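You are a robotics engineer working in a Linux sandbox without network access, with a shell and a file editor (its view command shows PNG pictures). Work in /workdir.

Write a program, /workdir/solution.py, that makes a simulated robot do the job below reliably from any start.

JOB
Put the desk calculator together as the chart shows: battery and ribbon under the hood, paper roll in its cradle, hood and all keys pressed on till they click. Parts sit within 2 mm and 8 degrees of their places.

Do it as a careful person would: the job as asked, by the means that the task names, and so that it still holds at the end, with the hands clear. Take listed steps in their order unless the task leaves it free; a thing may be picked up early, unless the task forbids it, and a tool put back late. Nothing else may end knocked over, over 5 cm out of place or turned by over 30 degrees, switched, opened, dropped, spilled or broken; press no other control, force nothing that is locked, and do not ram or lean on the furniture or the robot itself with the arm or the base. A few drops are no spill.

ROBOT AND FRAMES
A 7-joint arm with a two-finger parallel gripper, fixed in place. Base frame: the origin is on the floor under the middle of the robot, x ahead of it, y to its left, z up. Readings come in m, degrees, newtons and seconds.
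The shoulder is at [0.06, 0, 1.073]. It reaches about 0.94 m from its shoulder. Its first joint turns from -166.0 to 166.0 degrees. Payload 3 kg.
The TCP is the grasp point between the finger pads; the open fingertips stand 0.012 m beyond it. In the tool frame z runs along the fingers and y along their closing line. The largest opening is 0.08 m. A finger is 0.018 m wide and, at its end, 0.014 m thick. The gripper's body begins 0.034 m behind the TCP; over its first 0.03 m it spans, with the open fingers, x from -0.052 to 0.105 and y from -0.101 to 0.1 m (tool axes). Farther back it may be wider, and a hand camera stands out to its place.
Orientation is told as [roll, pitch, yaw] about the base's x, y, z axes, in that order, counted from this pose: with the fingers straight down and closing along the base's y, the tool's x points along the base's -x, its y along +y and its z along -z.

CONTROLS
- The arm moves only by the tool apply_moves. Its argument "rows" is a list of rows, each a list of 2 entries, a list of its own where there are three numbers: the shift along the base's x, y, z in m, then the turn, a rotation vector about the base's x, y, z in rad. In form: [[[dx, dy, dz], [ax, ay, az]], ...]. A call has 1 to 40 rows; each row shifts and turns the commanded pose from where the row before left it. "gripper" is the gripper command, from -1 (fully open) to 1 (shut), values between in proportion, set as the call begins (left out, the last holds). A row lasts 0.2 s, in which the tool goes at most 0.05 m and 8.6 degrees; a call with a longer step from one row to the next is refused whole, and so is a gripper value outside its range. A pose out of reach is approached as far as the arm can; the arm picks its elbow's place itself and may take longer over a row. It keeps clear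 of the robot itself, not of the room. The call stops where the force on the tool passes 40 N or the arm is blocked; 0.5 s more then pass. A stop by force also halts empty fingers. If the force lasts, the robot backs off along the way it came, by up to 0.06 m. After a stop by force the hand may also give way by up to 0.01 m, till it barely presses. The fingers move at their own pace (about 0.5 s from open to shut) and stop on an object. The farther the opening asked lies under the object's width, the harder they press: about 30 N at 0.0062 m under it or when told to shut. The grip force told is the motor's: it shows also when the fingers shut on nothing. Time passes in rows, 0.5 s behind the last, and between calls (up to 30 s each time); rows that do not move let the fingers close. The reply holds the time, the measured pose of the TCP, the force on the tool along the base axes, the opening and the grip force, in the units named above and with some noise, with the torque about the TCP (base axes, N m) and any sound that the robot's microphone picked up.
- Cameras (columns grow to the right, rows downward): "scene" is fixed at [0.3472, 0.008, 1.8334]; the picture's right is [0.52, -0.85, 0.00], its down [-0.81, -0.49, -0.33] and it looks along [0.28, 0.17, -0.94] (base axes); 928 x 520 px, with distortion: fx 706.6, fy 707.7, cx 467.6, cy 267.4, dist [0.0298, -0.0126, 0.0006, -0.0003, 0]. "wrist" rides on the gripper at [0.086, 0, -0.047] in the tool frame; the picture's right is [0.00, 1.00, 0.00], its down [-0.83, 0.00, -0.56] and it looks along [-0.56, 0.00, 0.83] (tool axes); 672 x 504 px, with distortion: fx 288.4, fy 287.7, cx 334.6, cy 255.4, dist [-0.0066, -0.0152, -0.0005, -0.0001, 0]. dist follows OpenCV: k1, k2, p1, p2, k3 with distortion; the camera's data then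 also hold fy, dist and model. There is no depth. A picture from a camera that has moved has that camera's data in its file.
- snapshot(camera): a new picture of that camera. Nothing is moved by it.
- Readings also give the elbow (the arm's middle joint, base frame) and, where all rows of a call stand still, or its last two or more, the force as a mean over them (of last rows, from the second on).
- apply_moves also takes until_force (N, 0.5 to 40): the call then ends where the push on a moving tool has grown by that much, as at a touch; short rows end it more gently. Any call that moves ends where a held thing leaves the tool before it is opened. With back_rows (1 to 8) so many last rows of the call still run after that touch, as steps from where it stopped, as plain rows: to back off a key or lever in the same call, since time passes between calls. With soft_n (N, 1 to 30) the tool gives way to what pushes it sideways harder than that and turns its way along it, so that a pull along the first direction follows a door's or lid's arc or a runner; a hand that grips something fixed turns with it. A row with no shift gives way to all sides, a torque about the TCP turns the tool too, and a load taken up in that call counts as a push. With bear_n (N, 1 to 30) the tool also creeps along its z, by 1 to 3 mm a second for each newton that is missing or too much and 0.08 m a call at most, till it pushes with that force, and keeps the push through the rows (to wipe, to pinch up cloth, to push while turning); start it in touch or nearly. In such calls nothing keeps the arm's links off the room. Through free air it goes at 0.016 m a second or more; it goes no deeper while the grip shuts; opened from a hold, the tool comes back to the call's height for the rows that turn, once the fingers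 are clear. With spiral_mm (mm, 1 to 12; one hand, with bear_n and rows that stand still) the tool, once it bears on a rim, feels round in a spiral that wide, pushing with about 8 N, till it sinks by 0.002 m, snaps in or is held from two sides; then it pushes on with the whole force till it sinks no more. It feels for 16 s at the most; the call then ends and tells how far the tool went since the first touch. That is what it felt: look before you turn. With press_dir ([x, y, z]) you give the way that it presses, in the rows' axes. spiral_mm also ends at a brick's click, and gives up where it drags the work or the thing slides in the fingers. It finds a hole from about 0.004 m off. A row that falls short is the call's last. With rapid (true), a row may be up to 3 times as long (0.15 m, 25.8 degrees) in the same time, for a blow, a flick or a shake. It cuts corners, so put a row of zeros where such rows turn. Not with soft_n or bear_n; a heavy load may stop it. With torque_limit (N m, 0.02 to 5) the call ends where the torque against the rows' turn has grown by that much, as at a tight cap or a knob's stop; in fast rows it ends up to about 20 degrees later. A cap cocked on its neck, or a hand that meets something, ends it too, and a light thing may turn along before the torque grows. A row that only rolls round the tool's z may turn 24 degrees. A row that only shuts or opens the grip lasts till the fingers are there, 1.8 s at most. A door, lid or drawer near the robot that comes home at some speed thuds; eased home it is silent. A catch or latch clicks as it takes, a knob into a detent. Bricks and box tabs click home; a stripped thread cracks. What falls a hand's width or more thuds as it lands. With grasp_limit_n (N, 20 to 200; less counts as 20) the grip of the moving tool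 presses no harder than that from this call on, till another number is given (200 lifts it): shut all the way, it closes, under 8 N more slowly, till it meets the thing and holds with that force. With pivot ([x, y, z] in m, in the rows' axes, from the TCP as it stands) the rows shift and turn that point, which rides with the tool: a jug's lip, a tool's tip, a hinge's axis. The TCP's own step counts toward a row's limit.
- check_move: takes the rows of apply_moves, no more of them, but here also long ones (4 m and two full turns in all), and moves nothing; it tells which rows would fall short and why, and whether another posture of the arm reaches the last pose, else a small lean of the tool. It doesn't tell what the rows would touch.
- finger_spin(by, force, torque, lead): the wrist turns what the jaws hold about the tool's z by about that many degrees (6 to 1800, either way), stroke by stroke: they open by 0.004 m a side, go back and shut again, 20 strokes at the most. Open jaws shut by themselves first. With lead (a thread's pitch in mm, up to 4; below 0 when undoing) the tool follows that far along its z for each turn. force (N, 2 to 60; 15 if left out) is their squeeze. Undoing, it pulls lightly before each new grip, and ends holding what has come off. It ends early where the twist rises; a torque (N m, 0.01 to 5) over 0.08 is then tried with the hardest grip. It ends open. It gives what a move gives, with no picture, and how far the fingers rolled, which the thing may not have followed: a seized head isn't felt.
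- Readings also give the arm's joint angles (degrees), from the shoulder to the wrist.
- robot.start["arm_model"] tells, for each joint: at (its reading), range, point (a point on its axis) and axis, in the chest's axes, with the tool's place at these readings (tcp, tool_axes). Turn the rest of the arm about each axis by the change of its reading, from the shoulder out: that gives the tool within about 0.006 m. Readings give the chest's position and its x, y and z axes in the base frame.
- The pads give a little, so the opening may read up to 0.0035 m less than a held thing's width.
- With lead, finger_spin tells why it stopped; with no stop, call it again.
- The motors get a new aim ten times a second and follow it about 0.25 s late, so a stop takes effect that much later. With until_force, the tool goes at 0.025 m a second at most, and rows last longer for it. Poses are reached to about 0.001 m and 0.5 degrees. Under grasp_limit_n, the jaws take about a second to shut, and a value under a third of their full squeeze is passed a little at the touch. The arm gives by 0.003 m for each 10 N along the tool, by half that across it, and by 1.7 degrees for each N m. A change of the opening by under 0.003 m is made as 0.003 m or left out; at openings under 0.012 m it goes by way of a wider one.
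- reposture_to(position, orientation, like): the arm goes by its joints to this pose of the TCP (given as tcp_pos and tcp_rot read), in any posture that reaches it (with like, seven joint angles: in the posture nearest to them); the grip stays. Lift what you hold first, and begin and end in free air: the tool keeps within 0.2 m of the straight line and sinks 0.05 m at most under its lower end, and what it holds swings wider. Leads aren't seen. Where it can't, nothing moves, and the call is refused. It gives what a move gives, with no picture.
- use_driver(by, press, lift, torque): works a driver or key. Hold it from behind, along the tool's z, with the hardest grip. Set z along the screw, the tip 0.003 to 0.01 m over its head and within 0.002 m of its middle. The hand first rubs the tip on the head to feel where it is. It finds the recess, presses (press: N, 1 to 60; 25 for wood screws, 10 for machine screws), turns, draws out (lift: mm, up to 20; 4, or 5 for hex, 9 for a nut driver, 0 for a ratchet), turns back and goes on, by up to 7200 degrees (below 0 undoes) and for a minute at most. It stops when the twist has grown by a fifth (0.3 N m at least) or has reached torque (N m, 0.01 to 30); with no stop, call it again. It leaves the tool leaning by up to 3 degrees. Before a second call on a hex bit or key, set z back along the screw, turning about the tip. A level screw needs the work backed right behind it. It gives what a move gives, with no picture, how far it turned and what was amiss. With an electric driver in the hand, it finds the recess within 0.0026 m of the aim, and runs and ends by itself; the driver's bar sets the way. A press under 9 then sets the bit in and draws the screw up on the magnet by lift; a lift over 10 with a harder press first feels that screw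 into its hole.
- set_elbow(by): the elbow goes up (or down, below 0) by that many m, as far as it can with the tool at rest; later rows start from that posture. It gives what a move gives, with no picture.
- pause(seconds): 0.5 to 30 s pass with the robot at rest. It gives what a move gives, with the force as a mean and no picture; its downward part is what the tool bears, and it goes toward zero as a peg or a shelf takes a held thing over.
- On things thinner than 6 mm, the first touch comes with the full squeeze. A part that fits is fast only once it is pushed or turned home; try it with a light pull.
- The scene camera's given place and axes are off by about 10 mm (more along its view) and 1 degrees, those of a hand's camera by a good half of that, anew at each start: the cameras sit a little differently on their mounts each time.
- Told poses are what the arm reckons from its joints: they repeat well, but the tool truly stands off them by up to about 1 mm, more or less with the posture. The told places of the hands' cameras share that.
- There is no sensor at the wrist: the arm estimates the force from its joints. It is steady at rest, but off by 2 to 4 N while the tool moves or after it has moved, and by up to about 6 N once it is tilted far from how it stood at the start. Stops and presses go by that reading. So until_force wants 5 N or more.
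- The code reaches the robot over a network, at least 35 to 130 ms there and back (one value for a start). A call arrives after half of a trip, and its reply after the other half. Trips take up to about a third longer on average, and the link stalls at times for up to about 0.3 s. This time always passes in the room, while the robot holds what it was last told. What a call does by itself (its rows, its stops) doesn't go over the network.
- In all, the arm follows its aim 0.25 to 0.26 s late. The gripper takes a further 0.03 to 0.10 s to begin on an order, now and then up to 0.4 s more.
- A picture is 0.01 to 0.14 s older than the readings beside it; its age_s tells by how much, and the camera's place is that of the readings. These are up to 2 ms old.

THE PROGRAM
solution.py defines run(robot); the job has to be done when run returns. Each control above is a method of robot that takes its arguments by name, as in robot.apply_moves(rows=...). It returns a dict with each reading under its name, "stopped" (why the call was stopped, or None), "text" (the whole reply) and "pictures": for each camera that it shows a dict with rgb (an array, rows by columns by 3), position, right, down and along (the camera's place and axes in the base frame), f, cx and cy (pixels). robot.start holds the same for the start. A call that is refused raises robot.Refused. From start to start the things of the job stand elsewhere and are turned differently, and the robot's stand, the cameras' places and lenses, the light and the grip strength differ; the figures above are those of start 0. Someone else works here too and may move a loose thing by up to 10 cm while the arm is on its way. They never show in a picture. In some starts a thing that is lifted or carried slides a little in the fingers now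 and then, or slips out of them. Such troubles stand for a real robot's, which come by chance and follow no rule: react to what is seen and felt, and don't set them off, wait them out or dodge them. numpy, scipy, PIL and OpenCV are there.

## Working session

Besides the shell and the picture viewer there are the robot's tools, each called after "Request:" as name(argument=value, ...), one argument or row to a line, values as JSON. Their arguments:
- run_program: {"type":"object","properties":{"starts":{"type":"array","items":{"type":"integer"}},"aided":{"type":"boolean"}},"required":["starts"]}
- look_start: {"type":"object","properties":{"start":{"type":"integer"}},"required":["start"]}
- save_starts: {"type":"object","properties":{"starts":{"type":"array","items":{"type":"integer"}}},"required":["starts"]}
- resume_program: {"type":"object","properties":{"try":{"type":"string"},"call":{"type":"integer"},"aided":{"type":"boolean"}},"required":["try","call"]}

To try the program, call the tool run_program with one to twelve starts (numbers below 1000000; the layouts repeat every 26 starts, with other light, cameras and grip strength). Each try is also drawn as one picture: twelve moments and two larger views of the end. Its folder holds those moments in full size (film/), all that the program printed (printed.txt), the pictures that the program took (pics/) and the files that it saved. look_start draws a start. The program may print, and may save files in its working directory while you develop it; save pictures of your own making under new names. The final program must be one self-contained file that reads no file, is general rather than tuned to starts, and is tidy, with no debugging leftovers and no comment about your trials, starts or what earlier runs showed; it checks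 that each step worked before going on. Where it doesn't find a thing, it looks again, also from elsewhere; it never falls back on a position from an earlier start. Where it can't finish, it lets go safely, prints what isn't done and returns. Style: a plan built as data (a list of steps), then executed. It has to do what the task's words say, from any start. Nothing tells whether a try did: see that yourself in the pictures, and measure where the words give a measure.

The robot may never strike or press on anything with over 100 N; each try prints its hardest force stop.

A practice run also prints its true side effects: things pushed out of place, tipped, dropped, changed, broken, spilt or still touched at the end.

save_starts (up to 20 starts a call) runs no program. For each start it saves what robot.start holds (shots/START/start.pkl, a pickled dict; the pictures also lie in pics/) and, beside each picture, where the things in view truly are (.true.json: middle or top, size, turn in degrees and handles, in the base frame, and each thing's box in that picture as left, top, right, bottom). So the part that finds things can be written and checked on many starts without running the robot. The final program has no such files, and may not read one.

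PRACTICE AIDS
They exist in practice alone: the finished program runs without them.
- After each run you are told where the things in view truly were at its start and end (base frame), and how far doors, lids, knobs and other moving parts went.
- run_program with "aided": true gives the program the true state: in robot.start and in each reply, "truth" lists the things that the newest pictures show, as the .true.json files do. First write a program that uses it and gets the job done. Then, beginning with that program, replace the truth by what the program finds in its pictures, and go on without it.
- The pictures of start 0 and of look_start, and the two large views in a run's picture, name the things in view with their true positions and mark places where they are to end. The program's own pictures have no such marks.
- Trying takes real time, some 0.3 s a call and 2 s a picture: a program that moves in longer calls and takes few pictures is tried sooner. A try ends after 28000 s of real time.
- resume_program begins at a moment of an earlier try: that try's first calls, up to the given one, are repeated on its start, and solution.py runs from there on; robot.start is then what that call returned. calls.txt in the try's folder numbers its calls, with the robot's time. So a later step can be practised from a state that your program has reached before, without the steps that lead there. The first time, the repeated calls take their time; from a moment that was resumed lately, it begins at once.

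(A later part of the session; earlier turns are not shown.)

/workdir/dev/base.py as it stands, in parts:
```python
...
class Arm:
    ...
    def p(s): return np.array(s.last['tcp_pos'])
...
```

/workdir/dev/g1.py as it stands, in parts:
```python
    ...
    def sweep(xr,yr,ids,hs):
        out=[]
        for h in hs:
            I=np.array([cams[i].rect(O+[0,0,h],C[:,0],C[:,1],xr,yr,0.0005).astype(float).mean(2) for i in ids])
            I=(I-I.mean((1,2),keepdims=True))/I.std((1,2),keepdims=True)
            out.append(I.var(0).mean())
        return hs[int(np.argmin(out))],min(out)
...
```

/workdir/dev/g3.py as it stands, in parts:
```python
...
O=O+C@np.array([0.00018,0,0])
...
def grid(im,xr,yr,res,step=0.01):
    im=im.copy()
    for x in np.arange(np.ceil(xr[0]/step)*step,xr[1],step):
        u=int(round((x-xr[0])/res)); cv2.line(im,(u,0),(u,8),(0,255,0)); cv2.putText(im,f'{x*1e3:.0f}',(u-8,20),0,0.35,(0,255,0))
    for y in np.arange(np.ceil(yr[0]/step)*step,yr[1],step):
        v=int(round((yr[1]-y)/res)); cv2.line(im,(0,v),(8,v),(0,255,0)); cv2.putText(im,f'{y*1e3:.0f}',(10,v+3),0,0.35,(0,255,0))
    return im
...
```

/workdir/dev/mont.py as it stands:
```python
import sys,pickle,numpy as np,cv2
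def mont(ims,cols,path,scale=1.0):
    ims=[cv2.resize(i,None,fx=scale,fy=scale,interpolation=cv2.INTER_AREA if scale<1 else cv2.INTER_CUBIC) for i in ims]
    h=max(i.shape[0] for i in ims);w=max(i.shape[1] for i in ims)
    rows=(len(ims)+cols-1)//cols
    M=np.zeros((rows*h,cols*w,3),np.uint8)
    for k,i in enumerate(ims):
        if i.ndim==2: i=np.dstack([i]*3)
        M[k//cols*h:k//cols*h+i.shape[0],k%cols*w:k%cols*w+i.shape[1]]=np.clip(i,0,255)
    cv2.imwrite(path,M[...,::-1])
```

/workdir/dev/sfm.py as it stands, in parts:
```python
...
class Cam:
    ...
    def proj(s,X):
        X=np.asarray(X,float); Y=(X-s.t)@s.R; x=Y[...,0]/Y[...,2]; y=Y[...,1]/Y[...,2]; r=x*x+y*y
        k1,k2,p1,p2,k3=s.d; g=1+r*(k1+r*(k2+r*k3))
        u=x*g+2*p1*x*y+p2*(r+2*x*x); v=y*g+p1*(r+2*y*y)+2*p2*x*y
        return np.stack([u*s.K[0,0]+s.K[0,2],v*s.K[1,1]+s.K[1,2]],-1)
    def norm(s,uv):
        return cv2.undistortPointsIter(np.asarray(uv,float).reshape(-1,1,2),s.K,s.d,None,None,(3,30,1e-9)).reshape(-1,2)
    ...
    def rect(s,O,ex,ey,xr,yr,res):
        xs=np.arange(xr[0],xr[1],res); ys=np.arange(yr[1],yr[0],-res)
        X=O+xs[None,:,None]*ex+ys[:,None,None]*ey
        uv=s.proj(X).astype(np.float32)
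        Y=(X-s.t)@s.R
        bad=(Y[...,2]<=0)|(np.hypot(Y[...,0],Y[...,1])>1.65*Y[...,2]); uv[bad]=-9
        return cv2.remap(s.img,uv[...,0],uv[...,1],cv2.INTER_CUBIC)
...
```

View /tmp/a.png

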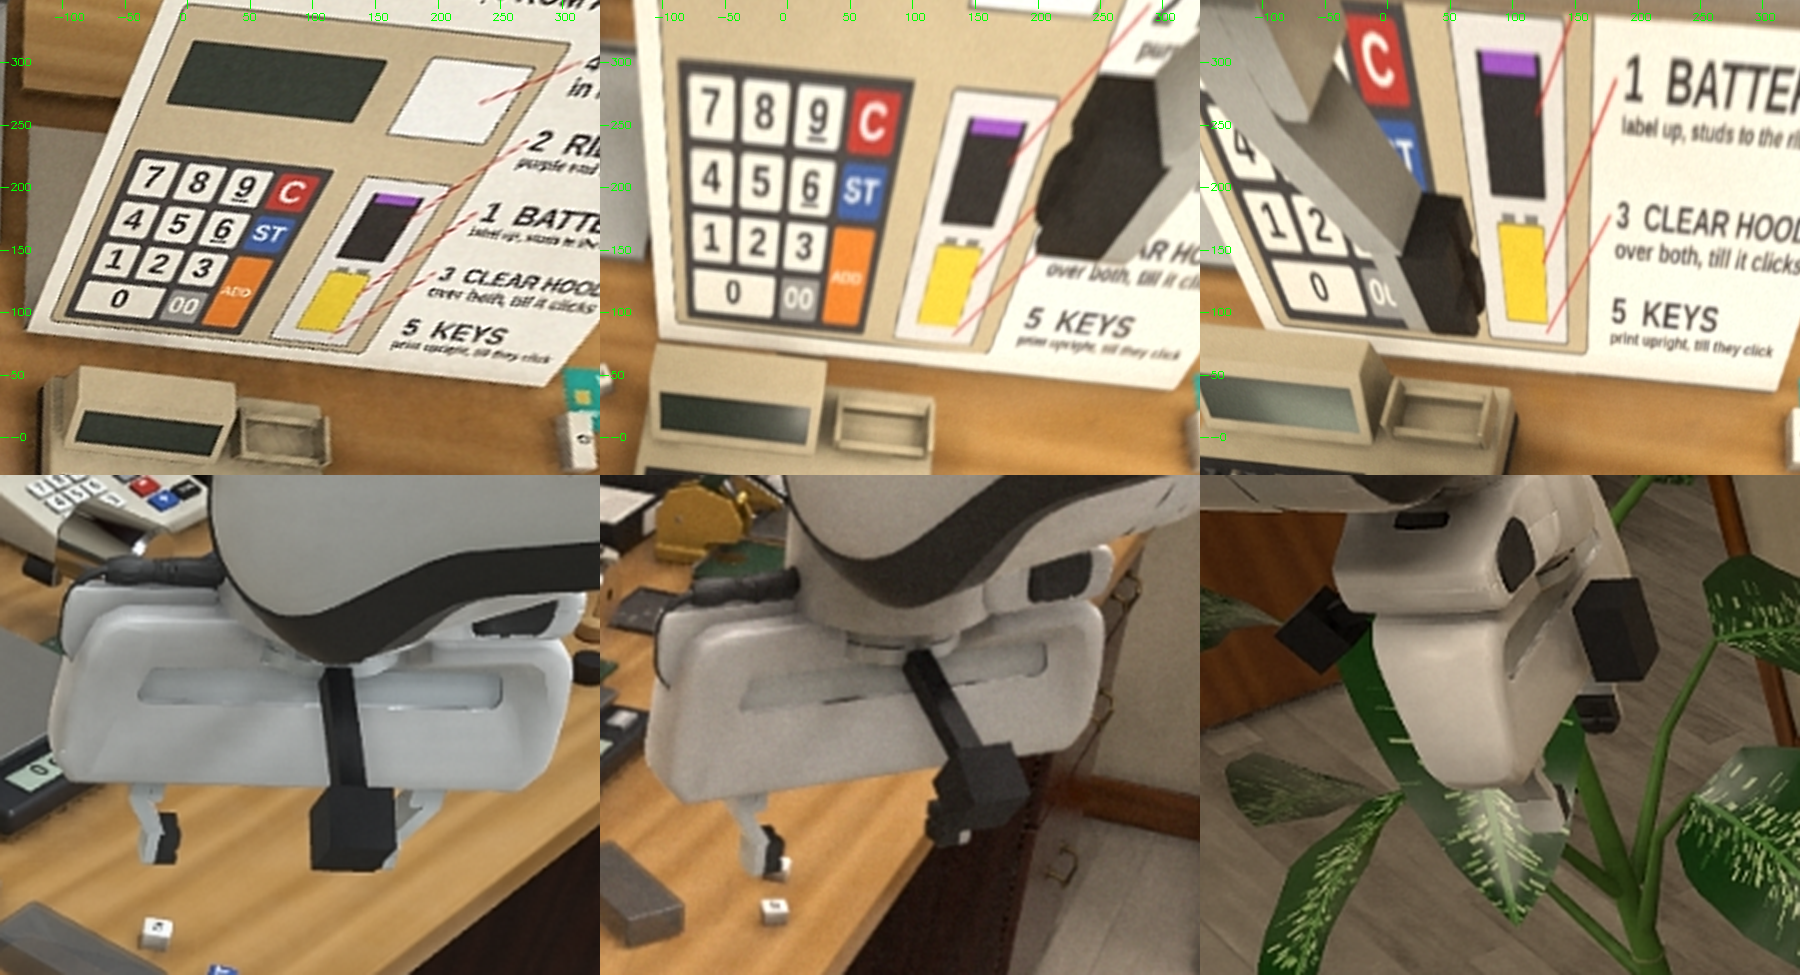

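```bash
cd /workdir; cat > dev/g8.py <<'E'
import sys; sys.path.insert(0,'dev')
from g4 import *
import json
def frame(p):
    x,y,yaw,lean=p[:4]; Cc=Rot.from_euler('z',yaw,degrees=True).as_matrix()
    return np.array([x,y,0.78]),Cc[:,0],Cc@np.array([0,np.cos(np.radians(lean)),np.sin(np.radians(lean))])
for st,pts in [(13,[(411,8),(717,30),(665,203),(413,180)]),(10,[(211,84),(450,-1),(500,180),(302,286)]),(8,[(643,59),(840,201),(697,350),(558,191)]),(3,[(150,121),(314,2),(383,166),(279,279)])]:
    c=Cam(pickle.load(open(f'shots/{st}/start.pkl','rb'))['pictures']['scene'])
    t=json.load(open(f'shots/{st}/pics/000_scene.true.json'))['things'][0]
    def res(p):
        o,ex,up=frame(p); w,h=p[4:]
        return (c.proj([o-ex*w/2+up*h,o+ex*w/2+up*h,o+ex*w/2,o-ex*w/2])-pts).ravel()
    r=least_squares(res,[t['centre'][0]+.15,t['centre'][1],-45,55,.4,.3]); print(st,np.round(r.x,3),np.round(r.fun,1),np.round((r.x[:2]-t['centre'][:2])@C[:2,:2],3))
    if st==13:
        o,ex,up=frame(r.x); xr=(-0.25,0.25);yr=(-0.03,0.35); ims=[grid(c.rect(o,ex,up,xr,yr,0.0008),xr,yr,0.0008,0.05)]
        q=r.x.copy(); q[:2]+=O[:2]-t['centre'][:2]; o,ex,up=frame(q)
        ims+=[grid(cams[i].rect(o,ex,up,xr,yr,0.0008),xr,yr,0.0008,0.05) for i in (0,23)]
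mont(ims,3,'/tmp/a.png')
E
python3 dev/g8.py
```

```text
13 [  0.711   0.26  -44.084  58.005   0.412   0.289] [ 0.2 -0.7  0.   0.7 -0.  -1.  -0.3  1. ] [0.109 0.127]
10 [  0.62    0.53  -48.081  64.098   0.402   0.307] [ 1.2 -0.2 -0.8 -0.1  0.7 -0.4 -1.2  0.7] [0.054 0.153]
8 [  0.659   0.546 -46.213  60.642   0.435   0.305] [ 0.7 -1.4 -0.5  1.2  0.6 -1.1 -1.   1.2] [0.07  0.192]
3 [  0.712   0.518 -48.969  67.149   0.374   0.309] [ 4.1 -5.6 -4.1  5.1  3.6 -5.9 -4.1  6.7] [0.078 0.16 ]
```

View /tmp/a.png

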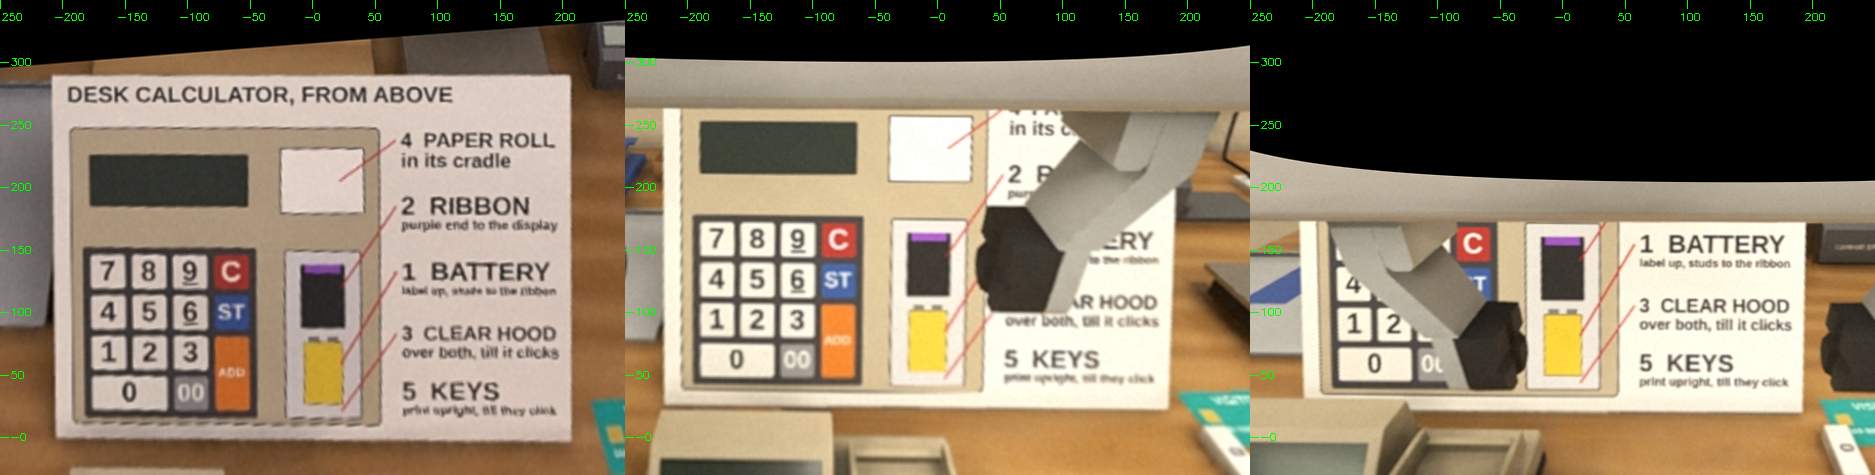

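```bash
cd /workdir; cat > dev/g9.py <<'E'
import json,numpy as np
from scipy.spatial.transform import Rotation as Rot
xs=[]
for i in range(26):
    T={}
    for c in ('scene','wrist'):
        for t in json.load(open(f'shots/{i}/pics/000_{c}.true.json'))['things']: T[t['name']]=t
    c=T.pop('desk calculator'); C=Rot.from_euler('z',c['yaw'],degrees=True).as_matrix()
    out=[]
    for n,t in T.items():
        p=(np.array(t['centre'])-c['centre'])@C
        d=np.hypot(max(abs(p[0])-.105,0),max(abs(p[1])-.1025,0))
        if i not in(1,2): xs.append(p[:2])
        out.append((round(d*1e3),n.split()[0],[round(v*1e3) for v in p[:2]],round((t['yaw']-c['yaw'])%90)))
    P=np.array([t['centre'][:2] for t in T.values()]); D=np.linalg.norm(P[:,None]-P,axis=2)+np.eye(len(P)); k=np.unravel_index(D.argmin(),D.shape); N=list(T)
    print(i,[o for o in sorted(out)[:3] if o[0]<36],round(D.min()*1e3),N[k[0]][:6],N[k[1]][:6])
xs=np.array(xs); print(xs.min(0),xs.max(0))
E
python3 dev/g9.py
```

```text
0 [(26, 'subtotal', [91, -129], 37)] 46 seven  one ke
1 [] 47 clear  three 
2 [] 49 four k six ke
3 [(25, 'one', [67, -128], 20), (35, 'eight', [-140, 89], 39)] 57 six ke subtot
4 [] 39 clear  three 
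5 [(29, 'eight', [-134, 8], 0)] 47 seven  nine k
6 [(30, 'five', [-135, -84], 8), (31, 'two', [134, -112], 17)] 60 one ke three 
7 [(30, 'three', [-135, -56], 25)] 44 five k add ke
8 [] 44 six ke subtot
9 [(32, 'nine', [-137, 1], 44), (34, 'three', [-139, -100], 39)] 44 seven  clear 
10 [(31, 'seven', [-136, 6], 54)] 47 five k one ke
11 [] 56 seven  three 
12 [] 54 five k one ke
13 [] 43 nine k one ke
14 [] 44 nine k three 
15 [] 48 eight  four k
16 [] 47 four k subtot
17 [(25, 'four', [-8, -128], 20), (29, 'nine', [-134, 86], 84)] 55 one ke add ke
18 [(27, 'nine', [-132, 91], 87)] 41 eight  subtot
19 [] 45 nine k one ke
20 [] 55 nine k five k
21 [(25, 'six', [-64, -127], 88)] 37 seven  nine k
22 [(27, 'four', [110, -129], 86)] 45 nine k three 
23 [(30, 'five', [-133, -113], 76)] 44 nine k clear 
24 [(34, 'five', [-139, -40], 79), (34, 'three', [-139, -93], 49), (35, 'eight', [139, -110], 58)] 44 six ke two ke
25 [(33, 'two', [138, -41], 66)] 45 subtot one ke
[-0.36910974 -0.14641795] [0.4688118  0.10960155]
```

```bash
cd /workdir; mkdir -p src; cat > src/10_geometry.py <<'E'

# ---------------------------------------------------------------- geometry

MM = 0.001
UP = np.array([0.0, 0.0, 1.0])


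def pose(x=0.0, y=0.0, z=0.0, yaw=0.0, pitch=0.0):
    """A 4 x 4 transform; the angles are in degrees."""
    result = np.eye(4)
    result[:3, :3] = Rotation.from_euler("yz", [pitch, yaw], degrees=True).as_matrix()
    result[:3, 3] = x, y, z
    return result


def twist(step):
    """The transform of a shift (m) and a rotation vector (rad)."""
    result = np.eye(4)
    result[:3, :3] = cv2.Rodrigues(np.array(step[3:], float))[0]
    result[:3, 3] = step[:3]
    return result


def untwist(transform):
    return np.r_[transform[:3, 3], Rotation.from_matrix(transform[:3, :3]).as_rotvec()]


def carry(transform, points):
    return np.asarray(points) @ transform[:3, :3].T + transform[:3, 3]


def raised(transform, height):
    result = transform.copy()
    result[2, 3] += height
    return result


def yaw_of(transform):
    return np.degrees(np.arctan2(-transform[0, 1], transform[1, 1]))


def tilt_of(transform):
    return np.degrees(np.arccos(np.clip(transform[2, 2], -1, 1)))


def apart(a, b):
    """The level distance between two poses."""
    return np.linalg.norm(a[:2, 3] - b[:2, 3])


def unit(vectors):
    return vectors / (np.linalg.norm(vectors, axis=-1, keepdims=True) + 1e-12)


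def grid(*axes):
    return np.stack(np.meshgrid(*axes, indexing="ij"), -1).reshape(-1, len(axes))


class Box:
    """A box between two corners (mm) in a frame."""

    def __init__(self, low, high, frame=np.eye(4)):
        self.low, self.high, self.frame = np.array(low) * MM, np.array(high) * MM, frame

    def at(self, frame):
        return Box(self.low / MM, self.high / MM, frame @ self.frame)

    def corners(self, inset=0.0):
        return carry(self.frame, grid(*zip(self.low + inset, self.high - inset)))

    def points(self, spacing):
        counts = np.ceil((self.high - self.low) / spacing).astype(int) + 1
        points = grid(*map(np.linspace, self.low, self.high, counts))
        return carry(self.frame, points[((points == self.low) | (points == self.high)).any(1)])

    def distance(self, points):
        """How far points lie outside the box; below zero inside."""
        local = carry(inv(self.frame), points)
        over = np.maximum(self.low - local, local - self.high)
        return np.linalg.norm(np.maximum(over, 0), axis=-1) + np.minimum(over.max(-1), 0)

    def hides(self, eye, points, margin=0.0):
        """Which points the box covers when they are seen from the eye."""
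        start = carry(inv(self.frame), eye)
        way = carry(inv(self.frame), points) - start + 1e-12
        a, b = (self.low - margin - start) / way, (self.high + margin - start) / way
        enter, leave = np.minimum(a, b).max(-1), np.maximum(a, b).min(-1)
        return (enter < leave) & (enter < 1) & (leave > 0)
E
cat > src/00_head.py <<'E'
"""Put the desk calculator together as its chart shows."""

from dataclasses import dataclass, field

import cv2
import numpy as np
from numpy.linalg import inv
from scipy.interpolate import CubicSpline
from scipy.optimize import least_squares, minimize
from scipy.spatial.transform import Rotation
E
cat > src/20_models.py <<'E'

# ---------------------------------------------------------------- the robot and the fixed things (mm)

SHOULDER = np.array([0.06, 0.0, 1.073])
FINGERS_DOWN = np.diag([-1.0, 1.0, -1.0, 1.0])
FINGERTIP = 12 * MM
FULL_OPENING = 80 * MM
HAND_BODY = [Box((-22, -102, -64), (22, 102, -34)), Box((-33, -104, -125), (33, 104, -64)),
             Box((-53, -26, -105), (0, 26, -34)), Box((66, -20, -80), (106, 20, -34)),
             Box((20, -10, -125), (90, 10, -65)), Box((-55, -55, -290), (55, 55, -125))]


def finger_boxes(opening):
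    half = opening / 2 / MM
    steps = [(-6, 12, 9, 14.5), (-12, -6, 9, 18), (-18, -12, 9, 22), (-40, -18, 11, 26.5)]
    return [Box((-side, low, back), (side, high, front)) for back, front, side, thick in steps
            for low, high in ((half, half + thick), (-half - thick, -half))]


NOMINAL_DESK = 0.78
DECK = Box((-105, -102.5, 0), (105, 102.5, 36))
PLATE = Box((-98, -98, 36.5), (20, 20, 36.6))
BAY = Box((43, -94, 36), (87, 14, 43.4))
DISPLAY = Box((-98, 38, 36), (20, 98, 66))
CRADLE = Box((32, 45, 36), (98, 86, 56))

CHART_LEAN = 60.0
CHART = Box((-206, 0, -6), (206, 298, 0), twist([0, 0, 0, np.radians(CHART_LEAN), 0, 0]))
CHART_PRINT = [((-206, 0, 206, 298), 1.0), ((-192, 12, 54, 252), 0.6), ((-177, 188, -51, 231), 0.15),
               ((-26, 183, 42, 236), 1.0), ((-182, 18, -44, 155), 0.3), ((-177, 23, -83, 150), 0.75),
               ((-21, 18, 39, 153), 0.95), ((-9, 90, 26, 141), 0.15), ((-6, 28, 24, 79), 0.2)]
E
cat > src/30_picture.py <<'E'

# ---------------------------------------------------------------- pictures


class Picture:
    """A picture with its camera; mount corrects the camera's told place."""

    def __init__(self, data, mount=np.eye(4), hand=()):
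        self.rgb = np.asarray(data["rgb"], np.float32)
        self.log = np.log(self.rgb + 6)
        self.focus = np.array([data["f"], data.get("fy", data["f"])])
        self.centre = np.array([data["cx"], data["cy"]])
        self.lens = data.get("dist", np.zeros(5))
        self.told = np.eye(4)
        self.told[:3, :3] = Rotation.from_matrix(np.c_[data["right"], data["down"], data["along"]]).as_matrix()
        self.told[:3, 3] = data["position"]
        self.hand = hand
        self.remount(mount)

    def remount(self, mount):
        self.frame = self.told @ mount
        self.eye = self.frame[:3, 3]

    def project(self, points):
        """The pixels of points in the base frame; far outside the picture for those out of view."""
        local = (points - self.eye) @ self.frame[:3, :3]
        depth = np.maximum(local[..., 2], 1e-6)
        x, y = local[..., 0] / depth, local[..., 1] / depth
        k1, k2, p1, p2, k3 = self.lens
        r = np.minimum(x * x + y * y, 2.6)
        bend = 1 + r * (k1 + r * (k2 + r * k3)) + 2 * np.clip(p1 * y + p2 * x, -0.1, 0.1)
        return np.clip(np.stack([x * bend + p2 * r, y * bend + p1 * r], -1) * self.focus + self.centre, -9e3, 9e3)

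    def sees(self, points, covers=(), margin=1 * MM):
        """Which points are in the picture, and covered neither by the hand nor by the given boxes."""
        pixels = self.project(points)
        seen = ((pixels > 4) & (pixels < np.array(self.rgb.shape[1::-1]) - 5)).all(-1)
        for box in [*self.hand, *covers]:
            seen[seen] = ~box.hides(self.eye, points[seen], margin)
        return seen

    def read(self, image, points):
        return interpolate(image, self.project(points))


def interpolate(image, pixels):
    """The values of an image between its pixels."""
    pixels = np.clip(pixels, 0, np.array(image.shape[1::-1]) - 1.001)
    column, row = pixels[..., 0].astype(int), pixels[..., 1].astype(int)
    a, b = (pixels[..., 0] - column).astype(np.float32), (pixels[..., 1] - row).astype(np.float32)
    if image.ndim == 3:
        a, b = a[..., None], b[..., None]
    return ((image[row, column] * (1 - a) + image[row, column + 1] * a) * (1 - b)
            + (image[row + 1, column] * (1 - a) + image[row + 1, column + 1] * a) * b)


def blurred(image, sigma):
    return cv2.GaussianBlur(image, (0, 0), sigma)


def normalised(values):
    centred = values - values.mean(-1, keepdims=True)
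    return unit(centred)


def search(picture, image, pattern, centre, reach, step, yaws, covers=()):
    """Slide and turn a pattern of points and values over the desk; gives the best correlation and its pose."""
    points, values = pattern
    half, rim = int(reach / step), int(np.linalg.norm(points[:, :2], axis=1).max() / step) + 1
    axis = np.arange(-half - rim, half + rim + 1) * step
    heights, layer_of = np.unique(points[:, 2], return_inverse=True)
    layers = []
    for height in heights:
        floor = centre + grid(axis, axis, [height])
        seen = picture.sees(floor, covers)
        layer = picture.read(image, floor)
        layer[~seen] = layer[seen].mean() if seen.any() else 0
        layers.append(layer.reshape(len(axis), len(axis)))
    squares = [layer * layer for layer in layers]
    weights, size = normalised(values).astype(np.float32), 2 * half + 1
    floor_variance = len(points) * (0.15 * image.std()) ** 2
    best = (-1.0, None)
    for yaw in yaws:
        total, square, product = np.zeros((3, size, size), np.float32)
        cells = np.round(carry(pose(yaw=yaw), points)[:, :2] / step).astype(int) + rim
        for (i, j), k, weight in zip(cells, layer_of, weights):
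            window = np.s_[i:i + size, j:j + size]
            total += layers[k][window]
            square += squares[k][window]
            product += layers[k][window] * weight
        score = product / np.sqrt(np.maximum(square - total * total / len(points), 0) + floor_variance)
        i, j = np.unravel_index(score.argmax(), score.shape)
        if score[i, j] > best[0]:
            best = (float(score[i, j]), pose(*(centre + [(i - half) * step, (j - half) * step, 0]), yaw))
    return best


def polish(pictures, images, pattern, start, covers=()):
    """Move a pattern on the desk to where it correlates best with several pictures."""
    points, values = pattern
    seen = [picture.sees(carry(start, points), covers) for picture in pictures]
    used = [(picture, image, points[s], normalised(values[s]), s.mean())
            for picture, image, s in zip(pictures, images, seen) if s.mean() > 0.3]
    if not used:
        return 0.0, start

    def moved(p):
        return start @ pose(p[0] * MM, p[1] * MM, 0, p[2])

    def misfit(p):
        scores = [normalised(picture.read(image, carry(moved(p), own))) @ wanted
                  for picture, image, own, wanted, _ in used]
        return -np.average(scores, weights=[entry[-1] for entry in used])

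    options = {"initial_simplex": np.r_[np.zeros((1, 3)), 4 * np.eye(3)], "xatol": 0.1, "fatol": 1e-3}
    result = minimize(misfit, np.zeros(3), method="Nelder-Mead", options=options)
    return -result.fun, moved(result.x)


def calculator_pattern(covered=()):
    """The light deck with its dark key plate and bay, without the places that parts cover."""
    points = grid(np.arange(-101.5, 103, 7), np.arange(-100, 36, 7), [37]) * MM
    for box in covered:
        points = points[box.distance(points) > 9 * MM]
    return points, 1.0 - ((PLATE.distance(points) < 1 * MM) | (BAY.distance(points) < 0))


def chart_pattern():
    """The chart's print, with a border of darker surroundings."""
    flat = grid(np.arange(-231, 232, 14), np.arange(7, 325, 16), [0])
    values = np.full(len(flat), 0.3)
    for (left, bottom, right, top), value in CHART_PRINT:
        values[((flat[:, :2] > (left, bottom)) & (flat[:, :2] < (right, top))).all(1)] = value
    return carry(CHART.frame, flat * MM), values
E
cat > dev/lib.py <<'E'
import glob,sys,pickle,json,time
sys.path.insert(0,'/workdir/dev')
for _f in sorted(glob.glob('/workdir/src/*.py')): exec(compile(open(_f).read(),_f,'exec'))
from mont import mont
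def truth(i):
    T={}
    for c in ('scene','wrist'):
        for t in json.load(open(f'/workdir/shots/{i%26}/pics/000_{c}.true.json'))['things']: T[t['name']]=t
    return T
def tpose(t): return pose(*t['centre'][:2],t['foot_top_z'][0],t['yaw'])
E
cat > dev/t1.py <<'E'
exec(open('dev/lib.py').read())
for i in range(26):
    P=Picture(pickle.load(open(f'shots/{i}/start.pkl','rb'))['pictures']['scene'])
    t0=time.time()
    im=blurred(P.rgb[...,0],1.2)
    s,T=search(P,im,calculator_pattern(),np.array([0.3,0.2,0.78]),0.7,0.007,np.arange(0,360,8))
    s2,T=polish([P],[im],calculator_pattern(),T)
    t1=time.time()
    e=inv(tpose(truth(i)['desk calculator']))@T
    im=blurred(P.rgb[...,2],3)
    az=np.degrees(np.arctan2(T[1,3],T[0,3]-.06))
    s3,Cc=search(P,im,chart_pattern(),T[:3,3],0.45,0.012,az-90+np.arange(-90,91,6))
    s4,Cc=polish([P],[im],chart_pattern(),Cc); c=inv(T)@Cc
    print(i,round(s,2),round(s2,2),np.round(e[:2,3]*1e3),round(yaw_of(e),1),'chart',round(s3,2),round(s4,2),np.round(c[:2,3]*1e3),round(yaw_of(c),1),round(t1-t0,1),round(time.time()-t1,1))
E
python3 dev/t1.py
```

```text
0 0.86 0.97 [ -3. -11.] -0.6 chart 0.78 0.9 [ 89. 141.] -1.8 0.9 0.3
1 0.78 0.82 [-29. -25.] -0.8 chart 0.68 0.71 [111. -80.] -91.3 0.9 0.3
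2 0.84 0.9 [27.  0.] -0.9 chart 0.79 0.89 [163. -86.] -95.4 0.9 0.3
3 0.8 0.91 [18. 13.] 0.5 chart 0.84 0.9 [100. 149.] -4.8 0.9 0.3
4 0.87 0.92 [ 6. -1.] 0.5 chart 0.79 0.89 [113. 158.] 3.1 0.9 0.3
5 0.84 0.97 [10.  8.] -0.1 chart 0.6 0.88 [ 90. 142.] -1.2 0.9 0.3
6 0.77 0.87 [32. -3.] 1.8 chart 0.75 0.83 [ 85. 126.] -3.2 0.9 0.3
7 0.85 0.97 [31. 29.] 0.2 chart 0.81 0.9 [ 89. 144.] -1.9 0.9 0.3
8 0.82 0.93 [-19.  25.] 0.3 chart 0.79 0.84 [ 96. 166.] 1.1 0.9 0.3
9 0.81 0.94 [-16.  -2.] 1.2 chart 0.81 0.9 [ 98. 154.] -1.1 0.9 0.3
10 0.82 0.92 [-21.  12.] 0.8 chart 0.86 0.89 [ 93. 143.] -1.9 0.9 0.3
11 0.82 0.96 [0. 3.] 0.6 chart 0.83 0.89 [ 88. 140.] -1.0 0.9 0.3
12 0.8 0.92 [ -6. -39.] -0.1 chart 0.8 0.87 [ 89. 131.] 0.3 0.9 0.3
13 0.8 0.92 [ 19. -14.] 0.8 chart 0.77 0.87 [ 90. 137.] -0.0 0.9 0.3
14 0.8 0.93 [8. 6.] 1.0 chart 0.74 0.81 [ 94. 170.] 0.7 0.9 0.3
15 0.83 0.94 [-13. -16.] 1.4 chart 0.82 0.91 [ 92. 139.] -1.4 0.9 0.3
16 0.83 0.97 [-9.  2.] 0.1 chart 0.72 0.88 [ 89. 155.] -2.7 0.9 0.3
17 0.8 0.85 [-69. -31.] 87.3 chart 0.81 0.89 [ 134. -163.] -86.3 0.9 0.3
18 0.8 0.91 [ 1. 31.] 1.7 chart 0.77 0.84 [ 96. 141.] 0.6 0.9 0.3
19 0.76 0.82 [-14.  -2.] 2.2 chart 0.78 0.84 [ 90. 144.] -2.2 0.9 0.3
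20 0.79 0.9 [ 6. -6.] 0.9 chart 0.8 0.9 [108. 148.] -1.0 0.9 0.3
21 0.8 0.92 [ -2. -17.] 0.7 chart 0.82 0.9 [ 91. 139.] -1.2 0.9 0.3
22 0.76 0.9 [24. -8.] 0.6 chart 0.78 0.86 [104. 142.] -1.6 0.8 0.3
23 0.85 0.92 [-9. 12.] 1.4 chart 0.83 0.9 [ 96. 141.] -1.7 0.8 0.3
24 0.78 0.86 [19. 11.] 0.8 chart 0.77 0.86 [102. 154.] -4.4 0.8 0.2
25 0.85 0.94 [-4.  1.] 1.0 chart 0.83 0.87 [ 87. 144.] -0.3 0.8 0.2
```

```bash
cd /workdir; cat > src/35_edges.py <<'E'

# ---------------------------------------------------------------- exact fits


@dataclass
class Edges:
    """Points on a thing's outline (in its own frame), and where a picture shows them."""
    picture: Picture
    points: np.ndarray
    pixels: np.ndarray
    normals: np.ndarray
    expected: int

    def misfit(self, frame):
        return ((self.picture.project(carry(frame, self.points)) - self.pixels) * self.normals).sum(1)


def along(start, end, spacing, skip):
    length = np.linalg.norm(end - start)
    count = int((length - 2 * skip) / spacing)
    return start + unit(end - start) * np.linspace(skip, length - skip, max(count, 0))[:, None]


def outline(picture, frame, corners, rounding, spacing):
    """Points, tangents and outward directions on the outline of a convex thing with rounded edges."""
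    eye = carry(inv(frame), picture.eye)
    local = carry(inv(picture.frame) @ frame, corners)
    flat = local[:, :2] / np.maximum(local[:, 2:], 1e-3)
    ring = corners[cv2.convexHull(flat.astype(np.float32), returnPoints=False)[:, 0]]
    found = []
    for start, end in zip(ring, np.roll(ring, -1, 0)):
        outward = unit(np.cross(end - start, start - eye))
        outward *= np.sign(outward @ (start - corners.mean(0)))
        points = along(start, end, spacing, spacing / 2) if np.linalg.norm(end - start) > 2 * spacing else [(start + end) / 2]
        found += [(point + rounding * outward, unit(end - start), outward) for point in points]
    return np.array(found).reshape(-1, 3, 3).transpose(1, 0, 2)


def find_edges(picture, image, frame, rim, reach, covers=(), least=8.0):
    """Look across an expected outline for the strongest step: in a grey image, dark inside to light outside."""
    points, tangents, outward = rim
    seen = picture.sees(carry(frame, points), covers)
    points, tangents, outward = points[seen], tangents[seen], outward[seen]
    pixels = picture.project(carry(frame, points))
    tangent = unit(picture.project(carry(frame, points + tangents * MM / 10)) - pixels)
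    normal = tangent[:, ::-1] * [-1, 1]
    normal *= np.sign(((picture.project(carry(frame, points + outward * MM / 10)) - pixels) * normal).sum(1))[:, None]
    offsets = np.arange(-reach - 1, reach + 1.01, 0.25)
    line = pixels[:, None] + normal[:, None] * offsets[:, None]
    profile = sum(interpolate(image, line + side * tangent[:, None]) for side in (-1.2, 0, 1.2)) / 3
    slope, offsets = profile[:, 8:] - profile[:, :-8], offsets[4:-4]
    strength = np.linalg.norm(slope, axis=2) if image.ndim == 3 else np.maximum(slope, 0)
    peak = (strength[:, 1:-1] >= strength[:, :-2]) & (strength[:, 1:-1] >= strength[:, 2:])
    merit = peak * strength[:, 1:-1] * np.exp(-0.5 * (offsets[1:-1] / reach) ** 2)
    index, best = np.arange(len(points)), merit.argmax(1) + 1
    around = np.clip(best[:, None] + np.arange(-4, 5), 0, len(offsets) - 1)
    crest = np.maximum(strength[index[:, None], around] - 0.7 * strength[index, best][:, None], 0) + 1e-9
    offset = (crest * offsets[around]).sum(1) / crest.sum(1)
    good = merit[index, best - 1] > least
    return Edges(picture, points[good], (pixels + normal * offset[:, None])[good], normal[good], len(points))


def softened(misfit, scale):
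    """Residuals whose squares grow only slowly for outliers."""
    return np.sign(misfit) * np.sqrt(np.log1p((misfit / scale) ** 2))


def agreement(edges, frame):
    """The share of the expected edge points that lie where the pose has them, and their number."""
    hits = sum(int((np.abs(e.misfit(frame)) < 1.0).sum()) for e in edges)
    return hits / max(sum(e.expected for e in edges), 1), hits


def calculator_edges(picture, frame, reach, covered, covers=()):
    """The dark outlines of the key plate and, while it is bare, of the bay."""
    covers = [box.at(frame) for box in (*covered, DISPLAY, CRADLE)] + list(covers)
    red = picture.rgb[..., 0]
    plate = outline(picture, frame, PLATE.corners(), 0, 4 * MM)
    edges = [find_edges(picture, red, frame, plate, reach, covers + [BAY.at(frame)], 14)]
    if not any(box.distance(BAY.corners()).max() < 1 * MM for box in covered):
        edges.append(find_edges(picture, red, frame, outline(picture, frame, BAY.corners(), 0, 6 * MM), reach, covers, 14))
    return edges


def fit_calculator(pictures, start, covered=(), covers=(), reaches=(8, 4, 2)):
    """The calculator's pose from its edges; also the share and number of edge points that agree."""
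    step, leeway = np.zeros(6), np.array([0.02, 0.02, 0.001, 0.001, 0.001, 0.1])
    for reach in reaches:
        edges = [e for p in pictures for e in calculator_edges(p, start @ twist(step), reach, covered, covers)]

        def residuals(p):
            misfit = np.concatenate([e.misfit(start @ twist(p)) for e in edges])
            return np.r_[softened(misfit, reach / 4), p / leeway]

        step = least_squares(residuals, step, x_scale=leeway, max_nfev=25).x
    frame = start @ twist(step)
    return (frame, *agreement(edges, frame))


def fit_mount(pictures, starts, mount):
    """How the hand's camera really sits, and the calculator's pose, from several views of the calculator."""
    leeway = np.r_[[0.01] * 3, [0.02] * 3, 0.05, 0.05, 0.0005, 0.1]
    edges = [calculator_edges(picture, frame, 2, ()) for picture, frame in zip(pictures, starts)]
    x, y, yaw = *starts[0][:2, 3], yaw_of(starts[0])

    def frame_of(p):
        return pose(x + p[6], y + p[7], NOMINAL_DESK + p[8], yaw + np.degrees(p[9]))

    def residuals(p):
        for picture in pictures:
            picture.remount(twist(p[:6]))
        return np.concatenate([e.misfit(frame_of(p)) for own in edges for e in own])

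    found = np.r_[untwist(mount), np.zeros(4)]
    for scale in (8, 2, 0.6):
        found = least_squares(lambda p: np.r_[softened(residuals(p), scale) / 3, p / leeway], found, x_scale=leeway).x
    spread = np.median(np.abs(residuals(found)))
    return twist(found[:6]), frame_of(found), spread
E
cat > src/50_arm.py <<'E'

# ---------------------------------------------------------------- the arm

REST = [[0.0, 0.0, 0.0], [0.0, 0.0, 0.0]]


class Trouble(Exception):
    """A step did not go as planned."""


def azimuth(point):
    return np.degrees(np.arctan2(point[1] - SHOULDER[1], point[0] - SHOULDER[0]))


def hand_at(point, yaw, pitch=0.0):
    """A tool pose with the fingers down, then leant about their closing line."""
    return pose(*point, yaw, pitch) @ FINGERS_DOWN


def wrist_turn(tool):
    """The tool's yaw counted from the arm's own direction, within the last joint's sweep."""
    return (yaw_of(tool) - azimuth(tool[:3, 3]) + 135) % 360 - 135


def pitch_of(tool):
    return np.degrees(np.arctan2(tool[2, 0], -tool[2, 2]))


def reachable(tool):
    flange = carry(tool, [0, 0, -0.207]) - SHOULDER
    sideways = unit(flange - tool[:3, 2] * (flange @ tool[:3, 2]))
    return 0.24 < np.linalg.norm(flange - 0.088 * sideways) < 0.712 and -105 < wrist_turn(tool) < 195


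def way(start, goal, stride=0.04):
    """Tool poses on the straight line to the goal, turning the way that the wrist allows."""
    swing = (azimuth(goal[:3, 3]) - azimuth(start[:3, 3]) + 180) % 360 - 180
    turn, lean = wrist_turn(goal) - wrist_turn(start) + swing, pitch_of(goal) - pitch_of(start)
    shift = goal[:3, 3] - start[:3, 3]
    count = int(max(np.linalg.norm(shift) / stride, np.hypot(turn, lean) / 7.5)) + 1
    return [hand_at(start[:3, 3] + shift * s, yaw_of(start) + turn * s, pitch_of(start) + lean * s)
            for s in np.arange(1, count + 1) / count]


class Arm:
    """The robot's controls, in terms of tool poses."""

    def __init__(self, robot):
        self.robot, self.state, self.mount = robot, robot.start, np.eye(4)

    @property
    def tool(self):
        result = pose(*self.state["tcp_pos"])
        result[:3, :3] = Rotation.from_euler("xyz", self.state["tcp_rot"], degrees=True).as_matrix()
        return result @ FINGERS_DOWN

    @property
    def opening(self):
        return self.state["width"]

    @property
    def push(self):
        return self.state.get("mean force", self.state["force"])[2]

    @property
    def clicked(self):
        return any(sound in str(self.state.get("heard", "")) for sound in ("snap", "click"))

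    def send(self, rows, opening=None, **options):
        if opening is not None:
            options["gripper"] = float(np.clip(1 - 2 * opening / FULL_OPENING, -1, 1))
        try:
            self.state = self.robot.apply_moves(rows=rows, **options)
        except self.robot.Refused as refusal:
            raise Trouble(f"a move was refused: {refusal}")
        return self.state["stopped"]

    def rows_through(self, goals, stride):
        rows, here = [], self.tool
        for goal in goals:
            for there in way(here, goal, stride):
                turn = Rotation.from_matrix(there[:3, :3] @ here[:3, :3].T).as_rotvec()
                rows.append([(there[:3, 3] - here[:3, 3]).tolist(), turn.tolist()])
                here = there
        return rows

    def move(self, *goals, opening=None, stride=0.04, settle=1):
        """Go through the poses in free air and come to rest."""
        rows = self.rows_through(goals, stride) + [REST] * settle
        for first in range(0, len(rows), 40):
            stopped = self.send(rows[first:first + 40], opening)
            if stopped:
                raise Trouble(f"a move was stopped: {stopped}")

    def set_opening(self, opening):
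        self.send([REST], opening)

    def look(self):
        data = self.robot.snapshot(camera="wrist")["pictures"]["wrist"]
        hand = finger_boxes(self.opening + 1 * MM) + HAND_BODY[:1]
        return Picture(data, self.mount, [box.at(self.tool) for box in hand])

    def overview(self):
        return Picture(self.robot.snapshot(camera="scene")["pictures"]["scene"])
E
cat > dev/e4.py <<'E'

import pickle,time
LOG=[]
_look=Arm.look
def look(self):
    data = self.robot.snapshot(camera="wrist")
    LOG.append(dict(data=data['pictures']['wrist'],tool=self.tool,opening=self.opening,truth=data.get('truth'),tag=TAG[0]))
    hand = finger_boxes(self.opening + 1 * MM) + HAND_BODY[:1]
    return Picture(data['pictures']['wrist'], self.mount, [box.at(self.tool) for box in hand])
Arm.look=look
TAG=['']
def polar(point,radius,height):
    d=point[:2]-SHOULDER[:2]; r=np.linalg.norm(d)
    return np.r_[SHOULDER[:2]+d*min(1,radius/r),height]
def run(robot):
    arm=Arm(robot)
    P=Picture(robot.start['pictures']['scene'])
    im=blurred(P.rgb[...,0],1.2)
    s,T=search(P,im,calculator_pattern(),np.array([0.3,0.2,0.78]),0.7,0.007,np.arange(0,360,8))
    az=azimuth(T[:3,3])
    TAG[0]='first'
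    arm.move(hand_at(carry(pose(*T[:3,3],az),[-0.05,0,0.26]),az))
    P0=P=arm.look()
    im=blurred(P.rgb[...,0],1.5)
    s,T=search(P,im,calculator_pattern(),T[:3,3],0.15,0.005,np.arange(0,360,6))
    s,T=polish([P],[im],calculator_pattern(),T)
    T,share,n=fit_calculator([P],T)
    print('first',s,share,n)
    pics,frames=[P],[T]
    TAG[0]='cal'
    for turn,h,pitch,back in [(0,0.15,0,0.0),(-75,0.14,0,0.0),(-30,0.11,0,0.0),(0,0.13,20,0.05),(75,0.14,0,0.0),(150,0.15,0,-0.0),(0,0.12,-15,0.0)]:
        c=carry(T,[-0.02,-0.04,h])
        arm.move(hand_at(carry(pose(*c,az+turn),[-back,0,0]),az+turn,pitch),settle=2)
        P=arm.look(); im=blurred(P.rgb[...,0],3)
        s,F=search(P,im,calculator_pattern(),T[:3,3],0.04,0.003,yaw_of(T)+np.array([-2,0,2]))
        s,F=polish([P],[im],calculator_pattern(),F)
        F,share,n=fit_calculator([P],F,reaches=(16,8,4,2))
        pics.append(P);frames.append(F)
        print(turn,round(s,2),round(share,2),n,end='; ')
        if len(pics)>=3:
            arm.mount,T,spread=fit_mount(pics,frames,arm.mount)
            frames=[fit_calculator([p],T)[0] for p in pics]
    arm.mount,T,spread=fit_mount(pics,frames,arm.mount)
    print('\nmount',np.round(untwist(arm.mount)*[1e3,1e3,1e3,57.3,57.3,57.3],2),np.round(T[:3,3],4),round(yaw_of(T),2),round(spread,2))
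    im=blurred(P0.rgb[...,2],4)
    s3,Cc=search(P0,im,chart_pattern(),T[:3,3],0.45,0.012,az-90+np.arange(-90,91,6))
    s4,Cc=polish(pics,[blurred(p.rgb[...,2],4) for p in pics],chart_pattern(),Cc); c=inv(T)@Cc
    print('chart',round(s3,2),round(s4,2),np.round(c[:2,3]*1e3),round(yaw_of(c),1))
    TAG[0]='survey'
    arm.move(raised(arm.tool,0.06))
    for x,y in [(-0.28,-0.22),(-0.42,-0.22),(-0.42,-0.1),(-0.28,-0.1),(0.1,-0.22),(0.1,-0.1),(0.25,-0.1),(0.25,-0.22),(0.38,-0.22)]:
        c=carry(Cc,[x,y+0.02,0.17]); c=polar(c,0.78,c[2])
        arm.move(hand_at(c,azimuth(c)),settle=2); arm.look()
    if CLOSE:
      TAG[0]='close'
      for x in list(np.arange(-0.46,-0.2,0.06))+list(np.arange(0.05,0.36,0.06)):
        for y in (-0.21,-0.14,-0.07) if round(x/0.06)%2 else (-0.07,-0.14,-0.21):
          c=carry(Cc,[x,y,0.085]); c=polar(c,0.78,c[2])
          if x==0.05: arm.move(raised(arm.tool,0.05),raised(hand_at(c,yaw_of(Cc)+90),0.05))
          arm.move(hand_at(c,yaw_of(Cc)+90),settle=2); arm.look()
    pickle.dump(dict(log=LOG,mount=arm.mount,calc=T,chart=Cc),open('log.pkl','wb'))
E
(cat src/*.py dev/e4.py; echo "CLOSE=True") > solution.py
```

```text
(no output)
```

Request:
run_program(
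  starts=[9,13],
)

```text
start 9: the program crashed; ended at 85 s after 95 calls; force stops 1, the hardest at 40 N; side effects: none; picture: runs/007_start9/film.png
truly, at the start (base frame, m): desk calculator middle [0.474, 0.318, 0.813], turned -45.0 degrees; block battery middle [0.596, 0.031, 0.789], turned 141.0 degrees; ribbon cassette middle [0.661, 0.161, 0.789], turned -111.0 degrees; calculator paper roll middle [0.296, 0.421, 0.802], turned 26.0 degrees; seven keycap middle [0.437, 0.501, 0.787], turned -107.0 degrees; eight keycap middle [0.608, 0.212, 0.787], turned 84.0 degrees; nine keycap middle [0.378, 0.416, 0.787], turned -1.0 degrees; clear keycap middle [0.401, 0.527, 0.787], turned 109.0 degrees; four keycap middle [0.538, 0.181, 0.787], turned 90.0 degrees; five keycap middle [0.222, 0.468, 0.787], turned 152.0 degrees; six keycap middle [0.639, -0.007, 0.787], turned 89.0 degrees; subtotal keycap middle [0.597, 0.112, 0.787], turned -75.0 degrees; one keycap middle [0.244, 0.549, 0.787], turned -165.0 degrees; two keycap middle [0.638, 0.081, 0.787], turned -155.0 degrees; three keycap middle [0.305, 0.345, 0.787], turned 84.0 degrees; add keycap middle [0.351, 0.5, 0.787], turned 155.0 degrees
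truly, at the end (base frame, m): desk calculator middle [0.474, 0.318, 0.813], turned -45.0 degrees; block battery middle [0.596, 0.031, 0.789], turned 141.0 degrees; ribbon cassette middle [0.661, 0.161, 0.789], turned -111.0 degrees; calculator paper roll middle [0.296, 0.421, 0.802], turned 26.0 degrees; seven keycap middle [0.437, 0.501, 0.787], turned -107.0 degrees; eight keycap middle [0.608, 0.212, 0.787], turned 84.0 degrees; nine keycap middle [0.378, 0.416, 0.787], turned -1.0 degrees; clear keycap middle [0.401, 0.527, 0.787], turned 109.0 degrees; four keycap middle [0.538, 0.181, 0.787], turned 90.0 degrees; five keycap middle [0.222, 0.468, 0.787], turned 152.0 degrees; six keycap middle [0.639, -0.007, 0.787], turned 89.0 degrees; subtotal keycap middle [0.597, 0.112, 0.787], turned -75.0 degrees; one keycap middle [0.244, 0.549, 0.787], turned -165.0 degrees; two keycap middle [0.638, 0.081, 0.787], turned -155.0 degrees; three keycap middle [0.305, 0.345, 0.787], turned 84.0 degrees; add keycap middle [0.351, 0.5, 0.787], turned 155.0 degrees
first 0.8450908334222905 0.9876543209876543 160
0 0.9 0.96 155; -75 0.87 0.98 158; -30 0.91 0.99 154; 0 0.95 1.0 133; 75 0.93 0.99 151; 150 0.92 1.0 162; 0 0.89 0.97 157; 
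mount [-8.300e-01  3.940e+00 -1.263e+01 -8.200e-01  6.900e-01 -1.000e-02] [0.4741 0.318  0.7804] -44.81 0.15
chart 0.37 0.38 [-51. -16.] 60.2
Traceback (most recent call last):
  File "solution.py", line 545, in run
    arm.move(hand_at(c,yaw_of(Cc)+90),settle=2); arm.look()
    ~~~~~~~~^^^^^^^^^^^^^^^^^^^^^^^^^^^^^^^^^^^
  File "solution.py", line 474, in move
    raise Trouble(f"a move was stopped: {stopped}")
<run_path>.Trouble: a move was stopped: stopped in row 3: the force on the tool passed its limit at 40 N (the readings are from after the stop); the commanded pose is now the measured one

start 13: the program ran to its end; ended at 106 s after 104 calls; force stops 0; side effects: none; picture: runs/007_start13/film.png
truly, at the start (base frame, m): desk calculator middle [0.544, 0.247, 0.813], turned -45.0 degrees; block battery middle [0.713, -0.069, 0.789], turned -171.0 degrees; ribbon cassette middle [0.808, 0.044, 0.789], turned 153.0 degrees; calculator paper roll middle [0.334, 0.491, 0.802], turned -174.0 degrees; seven keycap middle [0.369, 0.57, 0.787], turned -106.0 degrees; eight keycap middle [0.793, -0.1, 0.787], turned -31.0 degrees; nine keycap middle [0.433, 0.35, 0.787], turned -54.0 degrees; clear keycap middle [0.48, 0.459, 0.787], turned -110.0 degrees; four keycap middle [0.774, -0.008, 0.787], turned 15.0 degrees; five keycap middle [0.421, 0.431, 0.787], turned 6.0 degrees; six keycap middle [0.711, 0.085, 0.787], turned -173.0 degrees; subtotal keycap middle [0.609, 0.045, 0.787], turned 51.0 degrees; one keycap middle [0.41, 0.314, 0.787], turned -127.0 degrees; two keycap middle [0.649, 0.096, 0.787], turned -158.0 degrees; three keycap middle [0.364, 0.333, 0.787], turned 31.0 degrees; add keycap middle [0.283, 0.415, 0.787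], turned 133.0 degrees
truly, at the end (base frame, m): desk calculator middle [0.544, 0.247, 0.813], turned -45.0 degrees; block battery middle [0.713, -0.069, 0.789], turned -171.0 degrees; ribbon cassette middle [0.808, 0.044, 0.789], turned 153.0 degrees; calculator paper roll middle [0.334, 0.491, 0.802], turned -174.0 degrees; seven keycap middle [0.369, 0.57, 0.787], turned -106.0 degrees; eight keycap middle [0.793, -0.1, 0.787], turned -31.0 degrees; nine keycap middle [0.433, 0.35, 0.787], turned -54.0 degrees; clear keycap middle [0.48, 0.459, 0.787], turned -110.0 degrees; four keycap middle [0.774, -0.008, 0.787], turned 15.0 degrees; five keycap middle [0.421, 0.431, 0.787], turned 6.0 degrees; six keycap middle [0.711, 0.085, 0.787], turned -173.0 degrees; one keycap middle [0.41, 0.314, 0.787], turned -127.0 degrees; two keycap middle [0.649, 0.096, 0.787], turned -158.0 degrees; three keycap middle [0.364, 0.333, 0.787], turned 31.0 degrees; add keycap middle [0.283, 0.415, 0.787], turned 133.0 degrees; zero keycap middle [0.725, 0.189, 0.787], turned -48.0 degrees
first 0.9288213550610723 0.9938271604938271 161
0 0.9 1.0 162; -75 0.84 1.0 162; -30 0.86 1.0 157; 0 0.93 0.99 135; 75 0.91 1.0 153; 150 0.93 0.99 154; 0 0.87 0.97 157; 
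mount [ 1.39 -1.93  2.65 -0.42  0.21 -0.31] [0.5446 0.2463 0.78  ] -44.92 0.14
chart 0.51 0.75 [ 91. 146.] 0.3
```

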